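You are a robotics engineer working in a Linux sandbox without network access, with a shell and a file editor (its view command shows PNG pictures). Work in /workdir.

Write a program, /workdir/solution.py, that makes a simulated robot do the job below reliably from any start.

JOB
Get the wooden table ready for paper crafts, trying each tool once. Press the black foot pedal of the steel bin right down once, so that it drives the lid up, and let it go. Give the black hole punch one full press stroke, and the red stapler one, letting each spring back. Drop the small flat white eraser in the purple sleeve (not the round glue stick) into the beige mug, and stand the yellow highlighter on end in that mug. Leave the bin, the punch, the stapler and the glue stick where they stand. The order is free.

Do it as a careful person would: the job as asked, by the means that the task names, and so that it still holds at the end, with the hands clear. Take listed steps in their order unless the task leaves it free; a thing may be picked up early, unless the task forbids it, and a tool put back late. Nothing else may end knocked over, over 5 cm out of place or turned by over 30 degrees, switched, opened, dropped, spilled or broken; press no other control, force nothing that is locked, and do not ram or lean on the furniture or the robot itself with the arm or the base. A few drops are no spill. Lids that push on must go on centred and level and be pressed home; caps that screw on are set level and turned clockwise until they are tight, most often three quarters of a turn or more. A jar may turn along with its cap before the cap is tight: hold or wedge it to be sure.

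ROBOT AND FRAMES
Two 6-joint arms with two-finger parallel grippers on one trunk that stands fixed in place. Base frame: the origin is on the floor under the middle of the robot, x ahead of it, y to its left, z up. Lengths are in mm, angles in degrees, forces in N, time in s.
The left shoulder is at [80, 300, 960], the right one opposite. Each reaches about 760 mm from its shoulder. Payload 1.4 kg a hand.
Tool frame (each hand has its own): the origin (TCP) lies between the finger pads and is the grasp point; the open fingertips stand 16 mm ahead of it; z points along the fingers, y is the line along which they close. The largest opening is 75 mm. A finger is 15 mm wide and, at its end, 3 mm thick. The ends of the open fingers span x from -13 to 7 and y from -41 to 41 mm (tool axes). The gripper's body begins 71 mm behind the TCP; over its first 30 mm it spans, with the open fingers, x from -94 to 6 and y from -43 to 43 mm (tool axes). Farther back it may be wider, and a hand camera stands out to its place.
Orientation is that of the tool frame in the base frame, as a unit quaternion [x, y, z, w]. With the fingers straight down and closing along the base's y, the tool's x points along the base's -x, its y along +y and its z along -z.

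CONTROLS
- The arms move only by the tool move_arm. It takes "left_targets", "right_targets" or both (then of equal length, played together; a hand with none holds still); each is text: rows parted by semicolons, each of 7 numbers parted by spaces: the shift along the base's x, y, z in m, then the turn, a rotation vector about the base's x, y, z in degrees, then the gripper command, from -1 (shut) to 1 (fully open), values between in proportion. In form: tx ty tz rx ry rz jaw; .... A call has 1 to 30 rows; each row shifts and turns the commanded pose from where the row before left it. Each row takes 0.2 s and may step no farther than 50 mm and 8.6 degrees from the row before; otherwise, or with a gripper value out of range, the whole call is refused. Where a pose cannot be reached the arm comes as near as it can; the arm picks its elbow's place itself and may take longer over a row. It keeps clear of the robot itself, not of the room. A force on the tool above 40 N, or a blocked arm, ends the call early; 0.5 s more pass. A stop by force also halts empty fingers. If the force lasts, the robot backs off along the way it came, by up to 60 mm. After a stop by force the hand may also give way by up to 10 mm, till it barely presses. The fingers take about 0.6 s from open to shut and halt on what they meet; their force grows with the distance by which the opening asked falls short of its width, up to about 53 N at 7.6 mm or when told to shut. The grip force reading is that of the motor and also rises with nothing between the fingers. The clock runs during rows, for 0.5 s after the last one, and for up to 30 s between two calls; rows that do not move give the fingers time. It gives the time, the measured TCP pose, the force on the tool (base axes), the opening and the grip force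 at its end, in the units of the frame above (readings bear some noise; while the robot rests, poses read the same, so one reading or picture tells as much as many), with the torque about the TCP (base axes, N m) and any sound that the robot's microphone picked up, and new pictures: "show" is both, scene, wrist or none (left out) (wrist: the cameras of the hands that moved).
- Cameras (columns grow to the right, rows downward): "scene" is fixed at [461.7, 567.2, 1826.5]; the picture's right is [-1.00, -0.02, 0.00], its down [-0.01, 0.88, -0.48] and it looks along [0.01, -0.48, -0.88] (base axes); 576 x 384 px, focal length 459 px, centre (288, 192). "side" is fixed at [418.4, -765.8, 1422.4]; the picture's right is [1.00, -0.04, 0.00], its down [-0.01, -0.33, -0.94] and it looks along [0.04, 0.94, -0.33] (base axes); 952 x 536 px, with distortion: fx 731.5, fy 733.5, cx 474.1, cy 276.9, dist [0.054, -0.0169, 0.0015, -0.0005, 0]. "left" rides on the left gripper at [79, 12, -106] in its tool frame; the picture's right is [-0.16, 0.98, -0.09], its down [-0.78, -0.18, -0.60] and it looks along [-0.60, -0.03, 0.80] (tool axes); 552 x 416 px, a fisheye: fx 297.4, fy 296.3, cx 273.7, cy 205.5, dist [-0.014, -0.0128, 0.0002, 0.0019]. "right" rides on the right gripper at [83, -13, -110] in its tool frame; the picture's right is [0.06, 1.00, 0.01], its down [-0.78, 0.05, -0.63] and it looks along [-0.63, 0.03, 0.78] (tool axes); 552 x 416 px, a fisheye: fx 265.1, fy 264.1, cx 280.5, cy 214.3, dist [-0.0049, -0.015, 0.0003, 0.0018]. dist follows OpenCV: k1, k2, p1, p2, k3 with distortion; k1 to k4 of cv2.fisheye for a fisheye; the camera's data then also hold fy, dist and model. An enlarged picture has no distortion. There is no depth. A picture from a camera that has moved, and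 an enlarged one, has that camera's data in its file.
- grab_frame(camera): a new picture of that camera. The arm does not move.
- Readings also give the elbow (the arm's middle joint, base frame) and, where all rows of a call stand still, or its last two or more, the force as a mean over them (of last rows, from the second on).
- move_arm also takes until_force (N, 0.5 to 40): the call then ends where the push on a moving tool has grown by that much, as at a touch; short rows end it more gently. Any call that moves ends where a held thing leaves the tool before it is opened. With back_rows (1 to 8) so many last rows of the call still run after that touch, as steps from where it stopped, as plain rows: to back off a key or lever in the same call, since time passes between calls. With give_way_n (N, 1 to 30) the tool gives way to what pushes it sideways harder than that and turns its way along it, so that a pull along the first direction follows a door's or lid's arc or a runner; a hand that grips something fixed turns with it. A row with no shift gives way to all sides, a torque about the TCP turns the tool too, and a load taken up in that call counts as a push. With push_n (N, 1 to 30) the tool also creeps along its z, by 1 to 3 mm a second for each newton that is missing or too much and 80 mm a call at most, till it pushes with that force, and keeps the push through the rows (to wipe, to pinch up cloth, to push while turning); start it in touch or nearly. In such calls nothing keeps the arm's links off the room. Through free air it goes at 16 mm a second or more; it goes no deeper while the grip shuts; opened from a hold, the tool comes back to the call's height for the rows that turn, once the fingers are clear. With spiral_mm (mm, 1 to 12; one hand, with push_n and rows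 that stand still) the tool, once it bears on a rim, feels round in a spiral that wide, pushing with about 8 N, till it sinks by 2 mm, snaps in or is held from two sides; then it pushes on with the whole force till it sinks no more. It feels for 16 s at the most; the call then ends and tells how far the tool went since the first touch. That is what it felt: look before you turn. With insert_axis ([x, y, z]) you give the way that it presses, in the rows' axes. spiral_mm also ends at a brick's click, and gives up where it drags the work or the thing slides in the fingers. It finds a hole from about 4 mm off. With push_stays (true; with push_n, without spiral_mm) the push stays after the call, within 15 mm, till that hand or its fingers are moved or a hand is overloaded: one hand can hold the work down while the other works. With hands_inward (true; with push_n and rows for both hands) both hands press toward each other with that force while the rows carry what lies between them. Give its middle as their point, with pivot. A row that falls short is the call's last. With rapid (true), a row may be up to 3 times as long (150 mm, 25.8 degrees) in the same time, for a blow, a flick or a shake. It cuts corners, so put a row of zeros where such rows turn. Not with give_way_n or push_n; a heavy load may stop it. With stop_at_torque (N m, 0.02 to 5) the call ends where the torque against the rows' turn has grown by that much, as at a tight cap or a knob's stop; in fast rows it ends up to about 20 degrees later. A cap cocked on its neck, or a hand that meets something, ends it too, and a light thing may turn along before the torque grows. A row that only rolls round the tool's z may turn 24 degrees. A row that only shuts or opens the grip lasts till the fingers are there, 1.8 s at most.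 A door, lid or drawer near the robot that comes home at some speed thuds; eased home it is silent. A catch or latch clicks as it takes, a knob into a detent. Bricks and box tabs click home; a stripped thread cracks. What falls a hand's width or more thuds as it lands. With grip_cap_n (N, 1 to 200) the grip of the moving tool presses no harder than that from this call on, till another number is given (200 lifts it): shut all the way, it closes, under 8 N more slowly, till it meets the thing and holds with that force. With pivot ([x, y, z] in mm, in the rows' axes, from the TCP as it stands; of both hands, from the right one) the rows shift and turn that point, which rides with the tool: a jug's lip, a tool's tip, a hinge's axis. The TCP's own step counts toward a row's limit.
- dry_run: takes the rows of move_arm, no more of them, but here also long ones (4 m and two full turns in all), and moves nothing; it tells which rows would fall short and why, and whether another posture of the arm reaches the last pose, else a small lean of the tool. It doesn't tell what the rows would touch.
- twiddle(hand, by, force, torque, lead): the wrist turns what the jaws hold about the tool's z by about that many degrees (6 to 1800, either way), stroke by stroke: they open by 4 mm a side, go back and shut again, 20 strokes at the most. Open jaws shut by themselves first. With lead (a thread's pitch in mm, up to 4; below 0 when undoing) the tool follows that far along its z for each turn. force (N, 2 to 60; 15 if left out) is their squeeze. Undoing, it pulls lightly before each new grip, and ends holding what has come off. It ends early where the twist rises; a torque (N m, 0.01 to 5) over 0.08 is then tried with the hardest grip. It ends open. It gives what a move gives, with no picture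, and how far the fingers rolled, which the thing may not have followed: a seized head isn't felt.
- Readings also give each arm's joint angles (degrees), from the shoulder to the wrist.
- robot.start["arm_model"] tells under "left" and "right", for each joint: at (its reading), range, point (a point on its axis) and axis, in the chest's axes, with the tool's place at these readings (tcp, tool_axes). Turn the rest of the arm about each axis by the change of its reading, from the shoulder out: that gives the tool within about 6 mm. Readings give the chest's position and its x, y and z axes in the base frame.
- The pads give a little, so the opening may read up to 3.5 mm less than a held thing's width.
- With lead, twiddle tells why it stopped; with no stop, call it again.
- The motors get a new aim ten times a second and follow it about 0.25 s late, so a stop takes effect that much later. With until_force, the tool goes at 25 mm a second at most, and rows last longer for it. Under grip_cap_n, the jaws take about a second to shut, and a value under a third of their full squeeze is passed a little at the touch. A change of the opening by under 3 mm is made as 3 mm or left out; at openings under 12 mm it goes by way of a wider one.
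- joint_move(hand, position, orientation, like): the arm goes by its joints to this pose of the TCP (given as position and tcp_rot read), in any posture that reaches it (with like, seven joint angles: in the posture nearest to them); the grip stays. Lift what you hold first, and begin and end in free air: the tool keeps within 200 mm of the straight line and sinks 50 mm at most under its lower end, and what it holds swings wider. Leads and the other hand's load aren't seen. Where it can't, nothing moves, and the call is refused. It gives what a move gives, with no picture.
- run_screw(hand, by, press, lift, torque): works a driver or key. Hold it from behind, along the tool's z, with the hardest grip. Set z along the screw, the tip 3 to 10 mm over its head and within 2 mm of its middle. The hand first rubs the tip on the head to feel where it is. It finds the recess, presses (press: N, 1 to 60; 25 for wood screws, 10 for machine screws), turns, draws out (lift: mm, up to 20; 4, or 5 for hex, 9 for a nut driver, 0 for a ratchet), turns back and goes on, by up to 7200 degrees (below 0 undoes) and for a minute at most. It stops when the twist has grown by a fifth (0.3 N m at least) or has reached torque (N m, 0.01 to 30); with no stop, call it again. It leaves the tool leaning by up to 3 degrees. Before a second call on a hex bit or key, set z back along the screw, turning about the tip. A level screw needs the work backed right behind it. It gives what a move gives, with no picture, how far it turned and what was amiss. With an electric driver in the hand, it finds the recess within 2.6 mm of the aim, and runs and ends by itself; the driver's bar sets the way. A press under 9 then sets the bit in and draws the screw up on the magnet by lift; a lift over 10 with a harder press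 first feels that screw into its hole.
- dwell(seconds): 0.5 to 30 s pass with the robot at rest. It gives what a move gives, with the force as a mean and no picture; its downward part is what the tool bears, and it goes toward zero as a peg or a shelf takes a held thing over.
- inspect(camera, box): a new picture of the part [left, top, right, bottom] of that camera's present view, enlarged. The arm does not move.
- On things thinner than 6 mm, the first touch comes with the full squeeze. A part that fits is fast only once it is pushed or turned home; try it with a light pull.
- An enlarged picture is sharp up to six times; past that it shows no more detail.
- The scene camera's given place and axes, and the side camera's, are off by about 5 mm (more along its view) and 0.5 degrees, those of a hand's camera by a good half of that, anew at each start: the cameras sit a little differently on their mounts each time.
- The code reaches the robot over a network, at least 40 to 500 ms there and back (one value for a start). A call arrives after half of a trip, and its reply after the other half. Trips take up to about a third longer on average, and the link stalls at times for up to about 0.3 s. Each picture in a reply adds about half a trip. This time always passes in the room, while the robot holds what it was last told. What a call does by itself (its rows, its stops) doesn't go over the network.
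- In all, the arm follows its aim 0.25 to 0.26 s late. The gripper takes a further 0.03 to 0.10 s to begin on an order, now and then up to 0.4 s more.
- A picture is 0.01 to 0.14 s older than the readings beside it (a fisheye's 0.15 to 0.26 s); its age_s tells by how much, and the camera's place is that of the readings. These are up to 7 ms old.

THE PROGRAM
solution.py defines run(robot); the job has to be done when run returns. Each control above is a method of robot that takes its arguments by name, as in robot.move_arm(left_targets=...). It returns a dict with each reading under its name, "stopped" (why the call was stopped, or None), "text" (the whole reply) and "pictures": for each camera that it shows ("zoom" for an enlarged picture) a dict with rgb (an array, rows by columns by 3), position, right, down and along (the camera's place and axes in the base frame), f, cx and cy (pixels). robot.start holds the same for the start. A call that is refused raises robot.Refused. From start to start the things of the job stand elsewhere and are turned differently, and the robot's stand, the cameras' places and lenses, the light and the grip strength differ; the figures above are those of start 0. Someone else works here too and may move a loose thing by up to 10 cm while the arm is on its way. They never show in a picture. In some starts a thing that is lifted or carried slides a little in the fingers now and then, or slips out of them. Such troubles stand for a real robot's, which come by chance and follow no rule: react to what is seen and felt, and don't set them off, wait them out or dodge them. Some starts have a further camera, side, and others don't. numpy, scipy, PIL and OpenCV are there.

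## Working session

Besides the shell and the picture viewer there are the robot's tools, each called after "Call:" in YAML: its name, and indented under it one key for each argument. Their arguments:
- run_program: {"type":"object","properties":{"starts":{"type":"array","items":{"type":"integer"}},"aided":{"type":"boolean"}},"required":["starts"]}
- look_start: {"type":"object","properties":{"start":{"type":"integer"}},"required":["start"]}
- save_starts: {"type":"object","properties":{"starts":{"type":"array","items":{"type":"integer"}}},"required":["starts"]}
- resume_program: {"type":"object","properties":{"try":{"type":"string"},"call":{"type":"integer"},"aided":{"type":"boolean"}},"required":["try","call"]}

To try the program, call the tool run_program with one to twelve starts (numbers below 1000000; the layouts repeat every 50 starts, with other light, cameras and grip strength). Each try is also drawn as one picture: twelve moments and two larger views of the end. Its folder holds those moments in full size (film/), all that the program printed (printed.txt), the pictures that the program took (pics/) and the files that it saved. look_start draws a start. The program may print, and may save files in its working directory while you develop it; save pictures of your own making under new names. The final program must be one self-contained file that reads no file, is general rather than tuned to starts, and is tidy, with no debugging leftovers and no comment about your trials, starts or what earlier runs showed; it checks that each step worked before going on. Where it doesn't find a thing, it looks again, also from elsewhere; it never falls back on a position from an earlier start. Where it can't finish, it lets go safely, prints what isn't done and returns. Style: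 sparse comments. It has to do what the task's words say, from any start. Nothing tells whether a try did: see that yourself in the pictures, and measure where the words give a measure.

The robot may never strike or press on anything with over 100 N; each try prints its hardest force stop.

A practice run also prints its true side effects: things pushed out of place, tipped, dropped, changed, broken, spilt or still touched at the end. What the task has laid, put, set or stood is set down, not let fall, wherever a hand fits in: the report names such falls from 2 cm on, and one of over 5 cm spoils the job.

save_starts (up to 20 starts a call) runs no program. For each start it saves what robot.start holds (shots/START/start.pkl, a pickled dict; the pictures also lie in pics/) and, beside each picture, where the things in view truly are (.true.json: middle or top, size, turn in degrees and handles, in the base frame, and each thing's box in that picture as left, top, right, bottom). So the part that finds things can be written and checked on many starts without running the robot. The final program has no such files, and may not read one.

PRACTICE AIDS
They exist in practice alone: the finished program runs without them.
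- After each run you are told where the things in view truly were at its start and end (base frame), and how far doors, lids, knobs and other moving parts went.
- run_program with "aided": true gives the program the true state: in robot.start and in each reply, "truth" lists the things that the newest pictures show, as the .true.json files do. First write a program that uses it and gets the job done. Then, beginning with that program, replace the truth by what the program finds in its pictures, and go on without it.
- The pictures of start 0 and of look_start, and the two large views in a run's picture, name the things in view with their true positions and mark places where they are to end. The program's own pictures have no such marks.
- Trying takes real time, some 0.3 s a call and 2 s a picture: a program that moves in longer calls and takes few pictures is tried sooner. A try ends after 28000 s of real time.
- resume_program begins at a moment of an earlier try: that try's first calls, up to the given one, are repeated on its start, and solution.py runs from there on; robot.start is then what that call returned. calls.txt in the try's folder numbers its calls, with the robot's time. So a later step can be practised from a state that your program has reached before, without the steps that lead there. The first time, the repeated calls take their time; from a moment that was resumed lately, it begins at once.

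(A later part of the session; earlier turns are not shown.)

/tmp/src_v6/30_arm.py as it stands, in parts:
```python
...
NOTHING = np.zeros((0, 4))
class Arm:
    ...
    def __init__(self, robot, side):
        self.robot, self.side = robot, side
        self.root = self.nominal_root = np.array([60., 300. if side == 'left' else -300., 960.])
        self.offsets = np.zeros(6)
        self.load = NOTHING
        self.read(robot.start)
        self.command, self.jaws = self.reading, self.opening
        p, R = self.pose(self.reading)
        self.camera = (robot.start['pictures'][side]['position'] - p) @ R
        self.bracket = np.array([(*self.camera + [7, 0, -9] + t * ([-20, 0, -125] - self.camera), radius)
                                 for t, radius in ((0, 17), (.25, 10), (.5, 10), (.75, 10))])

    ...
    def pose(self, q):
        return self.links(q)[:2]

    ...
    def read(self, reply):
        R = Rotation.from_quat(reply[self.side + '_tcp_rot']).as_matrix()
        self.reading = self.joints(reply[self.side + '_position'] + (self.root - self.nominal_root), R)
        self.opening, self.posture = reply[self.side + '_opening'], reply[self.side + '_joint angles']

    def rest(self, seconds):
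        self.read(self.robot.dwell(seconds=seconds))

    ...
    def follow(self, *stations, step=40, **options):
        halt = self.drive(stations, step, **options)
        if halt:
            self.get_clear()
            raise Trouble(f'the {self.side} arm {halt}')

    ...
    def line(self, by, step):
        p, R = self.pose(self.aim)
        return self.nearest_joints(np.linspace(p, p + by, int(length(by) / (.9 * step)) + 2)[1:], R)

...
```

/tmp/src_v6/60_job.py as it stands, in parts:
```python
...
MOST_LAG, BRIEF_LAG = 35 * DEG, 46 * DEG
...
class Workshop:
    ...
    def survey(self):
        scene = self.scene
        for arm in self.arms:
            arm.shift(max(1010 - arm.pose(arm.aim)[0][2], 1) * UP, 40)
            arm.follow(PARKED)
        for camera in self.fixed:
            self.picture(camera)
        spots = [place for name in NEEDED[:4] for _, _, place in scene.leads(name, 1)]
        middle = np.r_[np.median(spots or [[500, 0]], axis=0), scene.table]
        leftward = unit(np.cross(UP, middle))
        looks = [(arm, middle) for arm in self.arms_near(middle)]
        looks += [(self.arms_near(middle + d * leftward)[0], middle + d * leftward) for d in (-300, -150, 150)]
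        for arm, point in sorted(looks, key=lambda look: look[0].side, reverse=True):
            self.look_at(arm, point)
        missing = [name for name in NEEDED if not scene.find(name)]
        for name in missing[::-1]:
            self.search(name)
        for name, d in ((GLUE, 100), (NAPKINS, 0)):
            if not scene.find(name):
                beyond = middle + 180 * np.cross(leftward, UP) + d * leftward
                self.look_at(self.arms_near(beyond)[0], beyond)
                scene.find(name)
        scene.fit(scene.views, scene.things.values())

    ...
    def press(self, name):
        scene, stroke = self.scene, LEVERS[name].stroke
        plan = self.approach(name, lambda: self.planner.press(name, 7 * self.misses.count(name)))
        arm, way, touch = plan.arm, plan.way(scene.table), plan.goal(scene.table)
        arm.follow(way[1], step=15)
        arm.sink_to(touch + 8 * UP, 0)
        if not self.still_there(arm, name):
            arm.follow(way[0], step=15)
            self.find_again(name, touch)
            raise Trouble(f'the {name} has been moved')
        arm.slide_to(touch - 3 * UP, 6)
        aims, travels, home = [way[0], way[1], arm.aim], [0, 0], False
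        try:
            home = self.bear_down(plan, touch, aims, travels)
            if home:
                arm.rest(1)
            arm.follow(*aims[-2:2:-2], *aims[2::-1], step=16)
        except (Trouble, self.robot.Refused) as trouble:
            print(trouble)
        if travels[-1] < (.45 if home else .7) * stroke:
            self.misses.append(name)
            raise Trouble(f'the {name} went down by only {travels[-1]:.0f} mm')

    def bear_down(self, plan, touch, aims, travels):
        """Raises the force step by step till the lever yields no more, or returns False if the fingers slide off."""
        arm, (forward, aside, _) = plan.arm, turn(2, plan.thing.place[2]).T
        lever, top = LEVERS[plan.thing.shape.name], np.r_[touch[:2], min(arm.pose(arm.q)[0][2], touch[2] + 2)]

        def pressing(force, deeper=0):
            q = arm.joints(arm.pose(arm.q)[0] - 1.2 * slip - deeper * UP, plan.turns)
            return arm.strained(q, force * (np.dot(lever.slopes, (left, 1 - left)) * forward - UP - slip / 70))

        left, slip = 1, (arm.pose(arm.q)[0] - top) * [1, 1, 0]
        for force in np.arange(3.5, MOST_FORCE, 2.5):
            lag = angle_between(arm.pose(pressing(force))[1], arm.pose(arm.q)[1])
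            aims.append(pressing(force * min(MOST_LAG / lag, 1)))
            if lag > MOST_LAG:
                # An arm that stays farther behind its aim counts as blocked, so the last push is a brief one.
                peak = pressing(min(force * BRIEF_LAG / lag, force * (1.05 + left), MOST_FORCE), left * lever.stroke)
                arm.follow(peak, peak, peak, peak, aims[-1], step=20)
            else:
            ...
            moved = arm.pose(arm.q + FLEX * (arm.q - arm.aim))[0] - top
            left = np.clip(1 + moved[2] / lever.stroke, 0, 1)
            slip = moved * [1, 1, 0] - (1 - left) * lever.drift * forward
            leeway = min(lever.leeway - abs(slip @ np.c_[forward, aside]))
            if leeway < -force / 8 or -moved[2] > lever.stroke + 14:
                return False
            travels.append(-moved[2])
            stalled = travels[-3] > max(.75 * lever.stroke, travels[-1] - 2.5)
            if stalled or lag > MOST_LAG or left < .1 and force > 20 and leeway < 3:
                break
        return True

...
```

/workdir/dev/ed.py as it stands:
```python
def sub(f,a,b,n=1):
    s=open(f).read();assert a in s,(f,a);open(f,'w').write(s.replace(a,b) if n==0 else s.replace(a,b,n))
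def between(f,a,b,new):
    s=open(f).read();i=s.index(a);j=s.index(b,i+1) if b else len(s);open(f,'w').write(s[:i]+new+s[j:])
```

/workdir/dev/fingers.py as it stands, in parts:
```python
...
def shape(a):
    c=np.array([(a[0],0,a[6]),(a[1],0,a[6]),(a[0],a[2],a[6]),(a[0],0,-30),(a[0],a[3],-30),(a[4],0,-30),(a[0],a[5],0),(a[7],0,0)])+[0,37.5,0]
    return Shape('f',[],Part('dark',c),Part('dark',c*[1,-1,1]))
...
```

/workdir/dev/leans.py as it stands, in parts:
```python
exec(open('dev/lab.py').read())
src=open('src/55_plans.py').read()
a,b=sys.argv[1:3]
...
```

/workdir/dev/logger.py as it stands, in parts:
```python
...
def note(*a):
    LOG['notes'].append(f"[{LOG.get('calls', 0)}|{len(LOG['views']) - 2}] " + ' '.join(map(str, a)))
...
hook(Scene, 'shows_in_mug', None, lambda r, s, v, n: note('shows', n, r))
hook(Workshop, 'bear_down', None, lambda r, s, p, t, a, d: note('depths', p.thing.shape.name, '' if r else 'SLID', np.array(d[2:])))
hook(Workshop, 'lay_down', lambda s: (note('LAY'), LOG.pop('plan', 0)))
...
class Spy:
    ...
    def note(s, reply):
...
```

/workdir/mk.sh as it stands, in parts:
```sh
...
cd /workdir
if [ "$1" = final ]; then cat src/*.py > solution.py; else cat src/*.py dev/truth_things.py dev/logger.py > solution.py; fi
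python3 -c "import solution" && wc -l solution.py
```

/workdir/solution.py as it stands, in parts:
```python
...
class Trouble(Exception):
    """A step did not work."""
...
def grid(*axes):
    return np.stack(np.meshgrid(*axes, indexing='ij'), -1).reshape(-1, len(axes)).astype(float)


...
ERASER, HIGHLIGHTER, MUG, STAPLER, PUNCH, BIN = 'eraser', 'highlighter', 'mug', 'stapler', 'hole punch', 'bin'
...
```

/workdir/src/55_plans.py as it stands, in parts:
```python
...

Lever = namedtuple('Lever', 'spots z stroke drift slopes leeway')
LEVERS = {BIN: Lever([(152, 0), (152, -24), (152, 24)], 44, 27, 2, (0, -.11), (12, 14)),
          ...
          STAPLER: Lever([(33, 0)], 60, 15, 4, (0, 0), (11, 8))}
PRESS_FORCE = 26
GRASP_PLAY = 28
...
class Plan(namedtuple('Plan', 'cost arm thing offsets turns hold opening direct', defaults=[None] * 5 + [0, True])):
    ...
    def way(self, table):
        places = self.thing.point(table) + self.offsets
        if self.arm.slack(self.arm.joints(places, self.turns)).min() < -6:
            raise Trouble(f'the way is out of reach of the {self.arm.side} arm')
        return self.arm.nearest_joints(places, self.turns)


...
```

```bash
cd /workdir && python3 - <<'E'
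exec(open('/workdir/dev/ed.py').read())
f='src/55_plans.py'
between(f,"Lever = namedtuple","PRESS_FORCE","""Lever = namedtuple('Lever', 'spots z stroke drift slopes leeway sound')
LEVERS = {BIN: Lever(grid([152], (0, -24, 24)), 44, 27, 2, (0, -.11), (12, 14), 'click'),
          PUNCH: Lever(grid([32], (0, -18, 18, -34, 34)), 67, 17, 8, (.14, 0), (11, 11), 'thud'),
          STAPLER: Lever([(33, 0)], 60, 15, 4, (0, 0), (11, 8), 'thud')}
""")
f='src/30_arm.py'
sub(f,"        self.load = NOTHING\n","        self.load, self.heard = NOTHING, ''\n")
sub(f,"""reply[self.side + '_joint angles']
""","""reply[self.side + '_joint angles']
        self.heard += ''.join(line for line in reply.get('text', '').splitlines() if line.startswith('heard'))
""")
f='src/60_job.py'
sub(f,"""        scene, stroke = self.scene, LEVERS[name].stroke
""","""        scene = self.scene
""")
between(f,"        aims, travels, home =","        arm, (forward, aside, _)",'''        aims, arm.heard = [way[0], way[1], arm.aim], ''
        try:
            if self.bear_down(plan, touch, aims):
                arm.rest(1)
            else:
                self.misses.append(name)
            arm.follow(*aims[-2:2:-2], *aims[2::-1], step=16)
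        except (Trouble, self.robot.Refused) as trouble:
            print(trouble)
            self.misses.append(name)
        if LEVERS[name].sound not in arm.heard:
            raise Trouble(f'the {name} was not heard to reach the end of its stroke')

    def bear_down(self, plan, touch, aims):
        """Raises the force step by step till the lever is home, or returns False if the fingers slide off."""
''')
sub(f,"        left, slip = 1, (arm.pose(arm.q)[0] - top) * [1, 1, 0]","        left, slip, travels = 1, (arm.pose(arm.q)[0] - top) * [1, 1, 0], [0, 0]")
sub(f,"if stalled or lag > MOST_LAG or left < .1 and force > 20 and leeway < 3:","if lever.sound in arm.heard and (stalled or lag > MOST_LAG or left < .1 and leeway < 3):")
sub(f,"7 * self.misses.count(name)","7 * min(self.misses.count(name), 2)")
sub('dev/logger.py',"lambda r, s, p, t, a, d: note('depths', p.thing.shape.name, '' if r else 'SLID', np.array(d[2:]))","lambda r, s, p, t, a: note('depths', p.thing.shape.name, '' if r else 'SLID', p.arm.heard.replace('heard', ''), '[0]')")
E
./mk.sh; awk 'length>120' src/*.py; cat dev/pressonly.py >> solution.py; echo "ONLY = list(LEVERS)" >> solution.py; sed -n '/def press(self, name):/,/def holding/p' src/60_job.py
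```

```text
1620 solution.py
    def press(self, name):
        scene = self.scene
        plan = self.approach(name, lambda: self.planner.press(name, 7 * min(self.misses.count(name), 2)))
        arm, way, touch = plan.arm, plan.way(scene.table), plan.goal(scene.table)
        arm.follow(way[1], step=15)
        arm.sink_to(touch + 8 * UP, 0)
        if not self.still_there(arm, name):
            arm.follow(way[0], step=15)
            self.find_again(name, touch)
            raise Trouble(f'the {name} has been moved')
        arm.slide_to(touch - 3 * UP, 6)
        aims, arm.heard = [way[0], way[1], arm.aim], ''
        try:
            if self.bear_down(plan, touch, aims):
                arm.rest(1)
            else:
                self.misses.append(name)
            arm.follow(*aims[-2:2:-2], *aims[2::-1], step=16)
        except (Trouble, self.robot.Refused) as trouble:
            print(trouble)
            self.misses.append(name)
        if LEVERS[name].sound not in arm.heard:
            raise Trouble(f'the {name} was not heard to reach the end of its stroke')

    def bear_down(self, plan, touch, aims):
        """Raises the force step by step till the lever is home, or returns False if the fingers slide off."""
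        arm, (forward, aside, _) = plan.arm, turn(2, plan.thing.place[2]).T
        lever, top = LEVERS[plan.thing.shape.name], np.r_[touch[:2], min(arm.pose(arm.q)[0][2], touch[2] + 2)]

        def pressing(force, deeper=0):
            q = arm.joints(arm.pose(arm.q)[0] - 1.2 * slip - deeper * UP, plan.turns)
            return arm.strained(q, force * (np.dot(lever.slopes, (left, 1 - left)) * forward - UP - slip / 70))

        left, slip, travels = 1, (arm.pose(arm.q)[0] - top) * [1, 1, 0], [0, 0]
        for force in np.arange(3.5, MOST_FORCE, 2.5):
            lag = angle_between(arm.pose(pressing(force))[1], arm.pose(arm.q)[1])
            aims.append(pressing(force * min(MOST_LAG / lag, 1)))
            if lag > MOST_LAG:
                # An arm that stays farther behind its aim counts as blocked, so the last push is a brief one.
                peak = pressing(min(force * BRIEF_LAG / lag, force * (1.05 + left), MOST_FORCE), left * lever.stroke)
                arm.follow(peak, peak, peak, peak, aims[-1], step=20)
            else:
                arm.follow(aims[-1], step=12)
            moved = arm.pose(arm.q + FLEX * (arm.q - arm.aim))[0] - top
            left = np.clip(1 + moved[2] / lever.stroke, 0, 1)
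            slip = moved * [1, 1, 0] - (1 - left) * lever.drift * forward
            leeway = min(lever.leeway - abs(slip @ np.c_[forward, aside]))
            if leeway < -force / 8 or -moved[2] > lever.stroke + 14:
                return False
            travels.append(-moved[2])
            stalled = travels[-3] > max(.75 * lever.stroke, travels[-1] - 2.5)
            if lever.sound in arm.heard and (stalled or lag > MOST_LAG or left < .1 and leeway < 3):
                break
        return True

    def holding(self):
```

Call:
run_program:
  starts: [580,576,586]
  aided: true

```text
start 580: the program ran to its end; ended at 164 s after 85 calls; force stops 0; side effects: none; picture: runs/063_start580/film.png
truly, at the start (base frame, mm): trash can pedal middle [704.0, -402.0, 944.0], turned to -0.0 degrees (shut 0.0, open 6.0); hole punch lever middle [759.0, 15.0, 960.0], turned to -0.0 degrees (shut 0.0, open 16.0); stapler arm middle [609.0, -68.0, 949.0], turned to -0.0 degrees (shut 0.0, open 9.0); eraser middle [545.0, 50.0, 911.0], turned 116.0 degrees; cart mug top [716.0, 183.0, 910.0], turned 54.0 degrees; highlighter middle [529.0, 308.0, 914.0], turned -29.0 degrees; stapler middle [610.0, -67.0, 922.0], turned -127.0 degrees; mug middle [726.0, 198.0, 955.0], turned 54.0 degrees; trash can middle [813.0, -299.0, 1078.0], turned -47.0 degrees
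truly, at the end (base frame, mm): trash can pedal middle [704.0, -402.0, 944.0], turned to -0.0 degrees (shut 0.0, open 6.0); hole punch lever middle [760.0, 16.0, 960.0], turned to -0.0 degrees (shut 0.0, open 16.0); stapler arm middle [609.0, -68.0, 949.0], turned to -0.0 degrees (shut 0.0, open 9.0); eraser middle [545.0, 50.0, 911.0], turned 116.0 degrees; highlighter middle [529.0, 308.0, 914.0], turned -29.0 degrees; stapler middle [610.0, -67.0, 922.0], turned -127.0 degrees; hole punch middle [764.0, 24.0, 923.0], turned -29.0 degrees; mug middle [726.0, 198.0, 955.0], turned 54.0 degrees; trash can middle [813.0, -299.0, 1078.0], turned -47.0 degrees; glue stick middle [849.0, 201.0, 955.0], turned 170.0 degrees; trash can lid middle [812.0, -300.0, 1268.0], turned to -0.0 degrees (shut 0.0, open 94.0); stack of napkins middle [1020.0, 103.0, 1000.0], turned 92.0 degrees; napkin holder middle [1020.0, 103.0, 980.0], turned 92.0 degrees
truly, parts that move: trash can pedal turns from 0 (shut) to 6 (open) degrees: -0 at the start, -0 to 6.5 on the way, -0 at the end; hole punch lever turns from 0 (shut) to 16 (open) degrees: -0 at the start, -0 to 16 on the way, -0 at the end; stapler arm turns from 0 (shut) to 9 (open) degrees: -0 at the start, -0 to 9 on the way, -0 at the end; trash can lid turns from 0 (shut) to 94 (open) degrees: -0 at the start, -0 to 15.4 on the way, -0 at the end

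start 576: the program ran to its end; ended at 118 s after 75 calls; force stops 1, the hardest at 40 N; side effects: none; picture: runs/063_start576/film.png
truly, at the start (base frame, mm): trash can pedal middle [684.0, -456.0, 945.0], turned to -0.0 degrees (shut 0.0, open 6.0); hole punch lever middle [807.0, -114.0, 962.0], turned to -0.0 degrees (shut 0.0, open 16.0); stapler arm middle [651.0, -179.0, 947.0], turned to -0.0 degrees (shut 0.0, open 9.0); eraser middle [593.0, -82.0, 912.0], turned -177.0 degrees; cart mug top [716.0, 20.0, 911.0], turned -10.0 degrees; highlighter middle [698.0, 244.0, 915.0], turned -43.0 degrees; mug middle [734.0, 17.0, 956.0], turned -10.0 degrees
truly, at the end (base frame, mm): trash can pedal middle [684.0, -456.0, 945.0], turned to -0.0 degrees (shut 0.0, open 6.0); hole punch lever middle [807.0, -114.0, 962.0], turned to -0.0 degrees (shut 0.0, open 16.0); stapler arm middle [652.0, -180.0, 947.0], turned to -0.0 degrees (shut 0.0, open 9.0); eraser middle [593.0, -82.0, 912.0], turned -177.0 degrees; highlighter middle [698.0, 244.0, 915.0], turned -43.0 degrees; stapler middle [652.0, -178.0, 922.0], turned -105.0 degrees; mug middle [734.0, 17.0, 956.0], turned -10.0 degrees; hole punch middle [814.0, -120.0, 924.0], turned -130.0 degrees; trash can middle [778.0, -339.0, 1079.0], turned -39.0 degrees; trash can lid middle [778.0, -340.0, 1269.0], turned to -0.0 degrees (shut 0.0, open 94.0); glue stick middle [936.0, 38.0, 952.0], turned -175.0 degrees; stack of napkins middle [1048.0, -169.0, 1001.0], turned 35.0 degrees; napkin holder middle [1048.0, -169.0, 981.0], turned 35.0 degrees
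truly, parts that move: trash can pedal turns from 0 (shut) to 6 (open) degrees: -0 at the start, -0 to 6.3 on the way, -0 at the end; hole punch lever turns from 0 (shut) to 16 (open) degrees: -0 at the start, -0 to 16 on the way, -0 at the end; stapler arm turns from 0 (shut) to 9 (open) degrees: -0 at the start, -0 to 9 on the way, -0 at the end; trash can lid turns from 0 (shut) to 94 (open) degrees: -0 at the start, -0 to 21 on the way, -0 at the end
the right arm stopped in row 5 (right hand): the force on the tool passed its limit at 40 N (the readings are from after the stop); the commanded pose is now the measured one

start 586: the program ran to its end; ended at 138 s after 86 calls; force stops 0; side effects: none; picture: runs/063_start586/film.png
truly, at the start (base frame, mm): trash can pedal middle [571.0, -283.0, 943.0], turned to -0.0 degrees (shut 0.0, open 6.0); hole punch lever middle [772.0, 26.0, 960.0], turned to -0.0 degrees (shut 0.0, open 16.0); stapler arm middle [629.0, -42.0, 944.0], turned to -0.0 degrees (shut 0.0, open 9.0); eraser middle [549.0, 67.0, 910.0], turned 86.0 degrees; cart mug top [695.0, 164.0, 909.0], turned -133.0 degrees; highlighter middle [586.0, 254.0, 913.0], turned 111.0 degrees; mug middle [683.0, 150.0, 954.0], turned -133.0 degrees; stapler middle [630.0, -41.0, 920.0], turned -149.0 degrees; trash can middle [721.0, -275.0, 1077.0], turned -87.0 degrees
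truly, at the end (base frame, mm): trash can pedal middle [571.0, -283.0, 943.0], turned to -0.0 degrees (shut 0.0, open 6.0); hole punch lever middle [773.0, 26.0, 960.0], turned to -0.0 degrees (shut 0.0, open 16.0); stapler arm middle [629.0, -42.0, 944.0], turned to -0.0 degrees (shut 0.0, open 9.0); eraser middle [549.0, 67.0, 910.0], turned 86.0 degrees; cart mug top [695.0, 164.0, 909.0], turned -133.0 degrees; highlighter middle [586.0, 254.0, 913.0], turned 111.0 degrees; stapler middle [630.0, -41.0, 920.0], turned -149.0 degrees; hole punch middle [782.0, 30.0, 923.0], turned -65.0 degrees; mug middle [683.0, 150.0, 954.0], turned -133.0 degrees; trash can middle [721.0, -275.0, 1077.0], turned -87.0 degrees; trash can lid middle [720.0, -275.0, 1268.0], turned to -0.0 degrees (shut 0.0, open 94.0); stack of napkins middle [1028.0, -29.0, 999.0], turned 9.0 degrees; napkin holder middle [1028.0, -29.0, 979.0], turned 9.0 degrees; glue stick middle [932.0, 237.0, 916.0], turned -169.0 degrees
truly, parts that move: trash can pedal turns from 0 (shut) to 6 (open) degrees: -0 at the start, -0 to 6.5 on the way, -0 at the end; hole punch lever turns from 0 (shut) to 16 (open) degrees: -0 at the start, -0 to 16 on the way, -0 at the end; stapler arm turns from 0 (shut) to 9 (open) degrees: -0 at the start, -0 to 9 on the way, -0 at the end; trash can lid turns from 0 (shut) to 94 (open) degrees: -0 at the start, -0 to 19.7 on the way, -0 at the end
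```

```bash
cd /workdir; awk '/plan bin/,/plan hole/' runs/063_start576/notes.txt | grep -v "        q " | cut -c1-170 | head -80; wc -l src/*.py
```

```text
[27|9] plan bin right cost 71 tilt 40 bank 40 None True  [-19.   54.5  41.5  44.1   3.1  86.4]
[28|9]    at [ 0.6 -1.1 22. ] rot 1 lag 1 aimz -8 open 0.0 [-4.2, 1.1, 1.2] -0.0 -0.0 F=[] 
[29|9]    at [0.1 0.4 2.5] rot 1 lag 1 aimz -2 open 0.0 [6.2, -1.1, 2.8] -0.0 -0.0 F=[] 
[31|10]    at [-0.7  2.9  2.4] rot 1 lag 1 aimz -8 open 0.0 [11.9, -4.5, 5.5] 0.0 -0.0 F=[] 
[32|10]    at [-1.   0.5  0.5] rot 1 lag 6 aimz -31 open 0.0 [4.1, -2.0, 6.3] 0.0 -0.0 F=[3.5] 
[33|10]    at [ 1.8  1.  -0.3] rot 1 lag 11 aimz -54 open 0.0 [8.8, -2.8, 9.8] 0.0 -0.0 F=[6.] 
[34|10]    at [ 1.1 -0.7 -2.3] rot 0 lag 14 aimz -74 open 0.0 [-4.6, 1.5, 6.3] 0.0 -0.0 F=[8.5] 
[35|10]    at [ 1.5 -0.8 -3.6] rot 0 lag 19 aimz -94 open 0.0 [-3.7, 1.0, 8.8] 0.0 -0.0 F=[11.] 
[36|10]    at [ 2.  -1.4 -4.6] rot 1 lag 24 aimz -113 open 0.0 [-3.4, 1.1, 10.3] 0.0 0.0 F=[13.5] 
[37|10]    at [ 1.6 -2.  -7.9] rot 1 lag 28 aimz -128 open 0.0 [4.1, -1.8, 14.6] 0.5 5.4 F=[16.] 
[38|10]    at [  4.   -2.3 -17. ] rot 1 lag 31 aimz -138 open 0.0 [3.3, -0.3, 15.2] 2.0 21.0 F=[18.5] 
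[39|10] ODD heard: click stopped in row 5 (right hand): the force on the tool passed its limit at 40 N (the readings are from after the stop); the commanded pose is now t
[40|10] ODD heard: thud
[41|10] TROUBLE the right arm stopped in row 5 (right hand): the force on the tool passed its limit at 40 N (the readings are from after the stop); the commanded pose is 
[45|12] in place hole punch True {'sta': 2, 'hig': 1, 'era': 0, 'mug': 0, 'hol': 1, 'bin': 1, 'glu': 1, 'nap': 0} err(-2,3,1,-1)
[45|12] plan hole punch right cost 269 tilt 75 bank 69 None True  [10.7 69.2 34.7  1.2  4.4 73.8]
   75 src/10_head.py
   86 src/20_shapes.py
  220 src/30_arm.py
  153 src/40_view.py
  353 src/50_scene.py
  241 src/55_plans.py
  361 src/60_job.py
   24 src/70_run.py
 1513 total
```

```bash
cd /workdir; cat src/60_job.py src/70_run.py
```

```text
# The job.

NEEDED = [STAPLER, HIGHLIGHTER, ERASER, MUG, PUNCH, BIN]
GENTLE_GRIP, FIRM_GRIP, MOST_FORCE = 6, 30, 29
MOST_LAG, BRIEF_LAG = 35 * DEG, 46 * DEG
FLEX = .08


class Workshop:
    def __init__(self, robot):
        self.robot = robot
        self.arms = [Arm(robot, side) for side in ('left', 'right')]
        self.scene = Scene(self.arms)
        self.planner = Planner(self.scene)
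        self.fixed = [camera for camera in ('scene', 'side') if camera in robot.start['pictures']]
        self.random = np.random.default_rng(0)
        self.held, self.misses, self.gone_from = None, [], {}
        for arm in self.arms:
            self.scene.add_view(arm.side, robot.start['pictures'][arm.side])
        self.scene.forget_views()

    def travel(self, arm, goal):
        for other in self.arms:
            if other is not arm:
                self.park(other)
        arm.travel(goal, self.planner.obstacles(arm) + [self.scene.table_block()])

    def park(self, arm):
        if length(arm.command - PARKED) > .01:
            arm.travel(PARKED + arm.offsets, self.planner.obstacles(arm) + [self.scene.table_block()])

    # Looking.

    def picture(self, camera):
        view = self.scene.add_view(camera, self.robot.grab_frame(camera=camera)['pictures'][camera])
        self.scene.fit([view], self.scene.things.values())
        return view

    def close_ups(self, point, radius):
        views = []
        for camera in self.fixed:
            whole = View(self.robot.start['pictures'][camera], None)
            size, pixel = np.array([whole.width, whole.height]), whole.project(point)
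            if (pixel > 0).all() and (pixel < size).all():
                half = np.minimum(radius / whole.grain(point) * size / whole.height, size / 2)
                centre = np.clip(pixel, half, size - half)
                reply = self.robot.inspect(camera=camera, box=np.r_[centre - half, centre + half].astype(int).tolist())
                views.append(self.scene.add_view(camera, reply['pictures']['zoom']))
        self.scene.fit(views, self.scene.things.values())
        return views

    def viewpoint(self, arm, point, steep):
        """A free posture in which the hand's camera looks past the fingers at the point, from a new side."""
        q = self.random.uniform(LOWEST + 6 * DEG, HIGHEST - 6 * DEG, (60000, 6)) * [0, 1, 1, 1, .7, 1]
        sights = np.array([[-.42, 0, .9]])
        if steep:
            sights = self.random.uniform([-.34, -.8, .9], [-.15, .8, .9], (len(q), 3))
            sights[:, 0] -= self.random.uniform(size=len(q)) * sights[:, 1] ** 2
        p, R = arm.pose(q)
        eye, ahead = p + R @ arm.camera, (R @ unit(sights)[..., None])[..., 0]
        distance = (eye[:, 2] - point[2]) / np.maximum(-ahead[:, 2], .01)
        met, wanted = eye + distance[:, None] * ahead - arm.root, point - arm.root
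        q[:, 0] = np.arctan2(wanted[1], wanted[0]) - np.arctan2(met[:, 1], met[:, 0])
        cost = distance / 200 + 3 * ahead[:, 2] + 10 * steep * length(ahead[:, :2]) + .25 * length(q - arm.aim)
        useful = (abs(length(met[:, :2]) - length(wanted[:2])) < 25) & (distance > 190) & (arm.slack(q) > 4)
        useful &= np.minimum(eye[:, 0], p[:, 0]) > arm.root[0] + 150
        q, cost = q[useful], cost[useful]
        p, R = arm.pose(q)
        for view in self.scene.views:
            cost += 1.5 * np.exp(-(length(p + R @ arm.camera - view.eye) / 120) ** 2)
        roof = self.scene.table_block()._replace(top=self.scene.table + 80)
        cost[arm.room(q, self.planner.obstacles(arm) + [roof], arm.jaws, arm.load) < 40] = np.inf
        return q[cost.argmin()] if np.isfinite(cost).any() else arm.aim

    def glance(self, arm):
        arm.rest(.6)
        return self.picture(arm.side)

    def look_at(self, arm, point, steep=False):
        self.travel(arm, self.viewpoint(arm, point, steep))
        return self.glance(arm)

    def arms_near(self, point):
        nearest, other = sorted(self.arms, key=lambda arm: length(point - arm.root))
        busy = [arm for arm in self.arms if len(arm.load)]
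        return busy or [nearest] + [other] * int(length(point - other.root) < 850)

    def survey(self):
        scene = self.scene
        for arm in self.arms:
            arm.shift(max(1010 - arm.pose(arm.aim)[0][2], 1) * UP, 40)
            arm.follow(PARKED)
        for camera in self.fixed:
            self.picture(camera)
        spots = [place for name in NEEDED[:4] for _, _, place in scene.leads(name, 1)]
        middle = np.r_[np.median(spots or [[500, 0]], axis=0), scene.table]
        leftward = unit(np.cross(UP, middle))
        looks = [(arm, middle) for arm in self.arms_near(middle)]
        looks += [(self.arms_near(middle + d * leftward)[0], middle + d * leftward) for d in (-300, -150, 150)]
        for arm, point in sorted(looks, key=lambda look: look[0].side, reverse=True):
            self.look_at(arm, point)
        missing = [name for name in NEEDED if not scene.find(name)]
        for name in missing[::-1]:
            self.search(name)
        for name, d in ((GLUE, 100), (NAPKINS, 0)):
            if not scene.find(name):
                beyond = middle + 180 * np.cross(leftward, UP) + d * leftward
                self.look_at(self.arms_near(beyond)[0], beyond)
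                scene.find(name)
        scene.fit(scene.views, scene.things.values())

    def search(self, name, near=None):
        """Looks for a thing from more and more places."""
        scene = self.scene
        for attempt in range(7):
            leads = [place for _, _, place in scene.leads(name, 2)]
            if near is not None and attempt < 3:
                place = near[:2]
            elif leads and attempt % 3 < 2:
                place = leads[attempt // 3 % len(leads)]
            else:
                place = self.arms[attempt % 2].root[:2] + 500 * turn(2, self.random.uniform(-.9, .9))[:2, 0]
            point = np.r_[place, scene.table]
            arms = self.arms_near(point)
            self.look_at(arms[attempt % 2 % len(arms)], point)
            if attempt in (0, 3):
                self.close_ups(point, 200)
            if scene.find(name):
                return True
        return False

    def locate(self, name, near=None):
        if name not in self.scene.things and not self.scene.find(name) and not self.search(name, near):
            raise Trouble(f'the {name} is not to be seen')

    def all_in_place(self, arm, name, strict):
        """Checks from where the hand waits that nothing has been moved, and finds again what has."""
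        scene = self.scene
        scene.forget_views()
        self.glance(arm)
        self.picture(self.fixed[0])
        if scene.votes(name) < 1 or min(map(scene.votes, scene.things)) < 0:
            for camera in self.fixed[1:]:
                self.picture(camera)
        in_place = True
        for other, thing in list(scene.things.items()):
            if scene.votes(other) < (strict and other == name):
                del scene.things[other]
                if other == name:
                    self.locate(name, thing.place)
                    in_place = False
                elif scene.find(other):
                    in_place &= length(scene.things[other].place[:2] - thing.place[:2]) < 8
                else:
                    scene.things[other] = thing
        return in_place

    def still_there(self, arm, name):
        """A last look before the hand acts. A thing that has gone is forgotten, but only once from each place."""
        scene, place = self.scene, self.scene.things[name].place[:2]
        scene.forget_views()
        for camera in [arm.side] + self.fixed:
            scene.add_view(camera, self.robot.grab_frame(camera=camera)['pictures'][camera])
            if scene.votes(name, 8) > 0:
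                break
        if scene.votes(name, 8) < 0 and length(place - self.gone_from.get(name, np.inf)) > 8:
            self.gone_from[name] = place
            del scene.things[name]
        scene.forget_views()
        return name in scene.things

    def find_again(self, name, near):
        scene = self.scene
        scene.forget_views()
        self.look_at(self.arms_near(near)[0], np.r_[near[:2], scene.table])
        for camera in self.fixed:
            self.picture(camera)
        return scene.find(name)

    def look_into_mug(self, arm, name):
        scene = self.scene
        scene.forget_views()
        floor = scene.things[MUG].point(scene.table, z=MUG_FLOOR)
        for attempt in range(3):
            steep = name == ERASER or attempt == 0
            for view in self.close_ups(floor + 60 * UP, 110) if attempt == 1 else [self.look_at(arm, floor, steep)]:
                shown = scene.shows_in_mug(view, name)
                if name == ERASER and (shown or attempt == 0):
                    self.planner.in_mug = [scene.on_mug_floor(view, name)]
                if shown:
                    return True
        return False

    # Acting.

    def approach(self, name, make_plan):
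        for attempt in range(4):
            self.locate(name)
            plan = make_plan()
            if not np.isfinite(plan.cost):
                raise Trouble(f'no hand can get at the {name}')
            plan.arm.jaws = plan.opening
            self.travel(plan.arm, plan.way(self.scene.table)[0])
            if self.all_in_place(plan.arm, name, strict=attempt == 0):
                return plan
        raise Trouble(f'the place of the {name} stays uncertain')

    def press(self, name):
        scene = self.scene
        plan = self.approach(name, lambda: self.planner.press(name, 7 * min(self.misses.count(name), 2)))
        arm, way, touch = plan.arm, plan.way(scene.table), plan.goal(scene.table)
        arm.follow(way[1], step=15)
        arm.sink_to(touch + 8 * UP, 0)
        if not self.still_there(arm, name):
            arm.follow(way[0], step=15)
            self.find_again(name, touch)
            raise Trouble(f'the {name} has been moved')
        arm.slide_to(touch - 3 * UP, 6)
        aims, arm.heard = [way[0], way[1], arm.aim], ''
        try:
            if self.bear_down(plan, touch, aims):
                arm.rest(1)
            else:
                self.misses.append(name)
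            arm.follow(*aims[-2:2:-2], *aims[2::-1], step=16)
        except (Trouble, self.robot.Refused) as trouble:
            print(trouble)
            self.misses.append(name)
        if LEVERS[name].sound not in arm.heard:
            raise Trouble(f'the {name} was not heard to reach the end of its stroke')

    def bear_down(self, plan, touch, aims):
        """Raises the force step by step till the lever is home, or returns False if the fingers slide off."""
        arm, (forward, aside, _) = plan.arm, turn(2, plan.thing.place[2]).T
        lever, top = LEVERS[plan.thing.shape.name], np.r_[touch[:2], min(arm.pose(arm.q)[0][2], touch[2] + 2)]

        def pressing(force, deeper=0):
            q = arm.joints(arm.pose(arm.q)[0] - 1.2 * slip - deeper * UP, plan.turns)
            return arm.strained(q, force * (np.dot(lever.slopes, (left, 1 - left)) * forward - UP - slip / 70))

        left, slip, travels = 1, (arm.pose(arm.q)[0] - top) * [1, 1, 0], [0, 0]
        for force in np.arange(3.5, MOST_FORCE, 2.5):
            lag = angle_between(arm.pose(pressing(force))[1], arm.pose(arm.q)[1])
            aims.append(pressing(force * min(MOST_LAG / lag, 1)))
            if lag > MOST_LAG:
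                # An arm that stays farther behind its aim counts as blocked, so the last push is a brief one.
                peak = pressing(min(force * BRIEF_LAG / lag, force * (1.05 + left), MOST_FORCE), left * lever.stroke)
                arm.follow(peak, peak, peak, peak, aims[-1], step=20)
            else:
                arm.follow(aims[-1], step=12)
            moved = arm.pose(arm.q + FLEX * (arm.q - arm.aim))[0] - top
            left = np.clip(1 + moved[2] / lever.stroke, 0, 1)
            slip = moved * [1, 1, 0] - (1 - left) * lever.drift * forward
            leeway = min(lever.leeway - abs(slip @ np.c_[forward, aside]))
            if leeway < -force / 8 or -moved[2] > lever.stroke + 14:
                return False
            travels.append(-moved[2])
            stalled = travels[-3] > max(.75 * lever.stroke, travels[-1] - 2.5)
            if lever.sound in arm.heard and (stalled or lag > MOST_LAG or left < .1 and leeway < 3):
                break
        return True

    def holding(self):
        if self.held:
            arm, size = self.held.arm, SIZES[self.held.hold.name]
            if arm.jaws > 0 or not size.height - 6 < arm.opening < size.width + 5:
                self.held, arm.load = None, NOTHING
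        return self.held is not None

    def take(self, name, detour):
        scene = self.scene
        plan = self.approach(name, lambda: self.planner.pick(name, detour))
        arm, way, goal = plan.arm, plan.way(scene.table), plan.goal(scene.table) - 2 * UP
        arm.follow(way[1], step=15)
        arm.sink_to(goal, 5)
        if self.still_there(arm, name):
            del scene.things[name]
            if arm.pose(arm.q)[0][2] > goal[2] + 4:
                arm.grip(plan.opening - GRASP_PLAY + 8)
                arm.sink_to(goal, 0)
            self.held, arm.load = plan, plan.hold.balls()
            # A gentle grip shuts slowly, so a thing that lies askew turns into line without being flicked.
            arm.grip(0, grip_cap_n=GENTLE_GRIP)
            arm.grip(0, grip_cap_n=FIRM_GRIP)
            if not self.holding() and arm.opening > 2:
                arm.grip(plan.opening)
        arm.follow(*way[-2::-1], step=15)
        if not self.holding():
            self.find_again(name, goal)
            raise Trouble(f'the {name} is not in the hand')

    def let_go(self, plan, into=None):
        arm, name, way, deeper = plan.arm, plan.hold.name, plan.way(self.scene.table), 0 if into else 2
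        arm.follow(*way[:-1], step=15)
        arm.sink_to(plan.goal(self.scene.table) - deeper * UP, deeper)
        miss = arm.pose(arm.q)[0] - plan.goal(self.scene.table)
        if miss[2] > 7:
            arm.shift((miss[2] - 4) * UP, 6)
        if not into or self.still_there(arm, into) and length(miss) < 25:
            arm.grip(RELEASE_OPENING[name])
        kept = self.holding()
        arm.follow(*way[-2::-1], step=12)
        if kept:
            self.held = self.held._replace(direct=length(miss) < 25)
            raise Trouble(f'the {name} did not go into the {into}')

    def lay_down(self):
        plan = self.planner.lay(self.held.arm, self.held.hold)
        if not np.isfinite(plan.cost):
            plan = self.held
        self.travel(plan.arm, plan.way(self.scene.table)[0])
        self.let_go(plan)

    def deliver(self):
        """Takes the held thing to the mug; if it has shifted badly in the fingers, it is laid down instead."""
        scene, planner, arm = self.scene, self.planner, self.held.arm
        for _ in range(3):
            plan = self.approach(MUG, lambda: planner.deliver(arm, self.held.hold))
            if not self.holding():
                raise Trouble(f'the {plan.hold.name} has slipped out')
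            if plan.hold.name == ERASER:
                return self.let_go(plan, MUG)
            self.close_ups(arm.pose(arm.q)[0] - 40 * UP, 130)
            hold = scene.in_hand(arm, plan.hold)
            if length(hold.balls() - plan.hold.balls()).max() < 4:
                break
            self.held, arm.load = self.held._replace(hold=hold), hold.balls()
            if planner.deliver(arm, hold).cost > plan.cost + 50:
                return self.lay_down()
        self.let_go(plan, MUG)

    def put_in_mug(self, name):
        scene = self.scene
        self.locate(MUG)
        self.locate(name)
        for attempt in range(8):
            mug = scene.things[MUG].point(scene.table)
            try:
                if not self.holding():
                    self.take(name, 50 + 15 * attempt)
                if self.held.direct:
                    self.deliver()
                else:
                    self.lay_down()
            except (Trouble, self.robot.Refused) as trouble:
                print(trouble)
            arm = max(self.arms, key=lambda arm: length(arm.command - PARKED))
            hand, lost = arm.pose(arm.q)[0], not self.holding() and name not in scene.things
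            if MUG not in scene.things and not self.find_again(MUG, mug):
                self.locate(MUG, mug)
            off_mug = length(hand[:2] - scene.things[MUG].place[:2])
            if lost and off_mug < 110 and self.look_into_mug(arm, name):
                return
            if lost and not self.find_again(name, hand) and not self.search(name, hand):
                if name != ERASER or off_mug > 30:
                    raise Trouble(f'the {name} is not to be seen')
                print(f"the {name} left the hand over the mug and shows nowhere else, so the mug's wall hides it")
                return
        raise Trouble(f'the {name} did not get into the mug')


def attempt(tries, step, *arguments):
    """Whatever goes wrong in one step, the others are still done and the hands are taken away."""
    for _ in range(tries):
        try:
            step(*arguments)
            return True
        except Exception as trouble:
            print(trouble)
    return False


def run(robot):
    shop = Workshop(robot)
    attempt(2, shop.survey)
    undone = [f'pressing the {name}' for name in LEVERS if not attempt(4, shop.press, name)]
    for name in (ERASER, HIGHLIGHTER):
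        if not attempt(1, shop.put_in_mug, name):
            undone.append(f'putting the {name} into the mug')
        if shop.holding():
            attempt(2, shop.lay_down)
    for arm in shop.arms:
        if not attempt(2, shop.park, arm):
            undone.append(f'taking the {arm.side} hand away')
    print('Not done: ' + ', '.join(undone) if undone else 'Done.')
```

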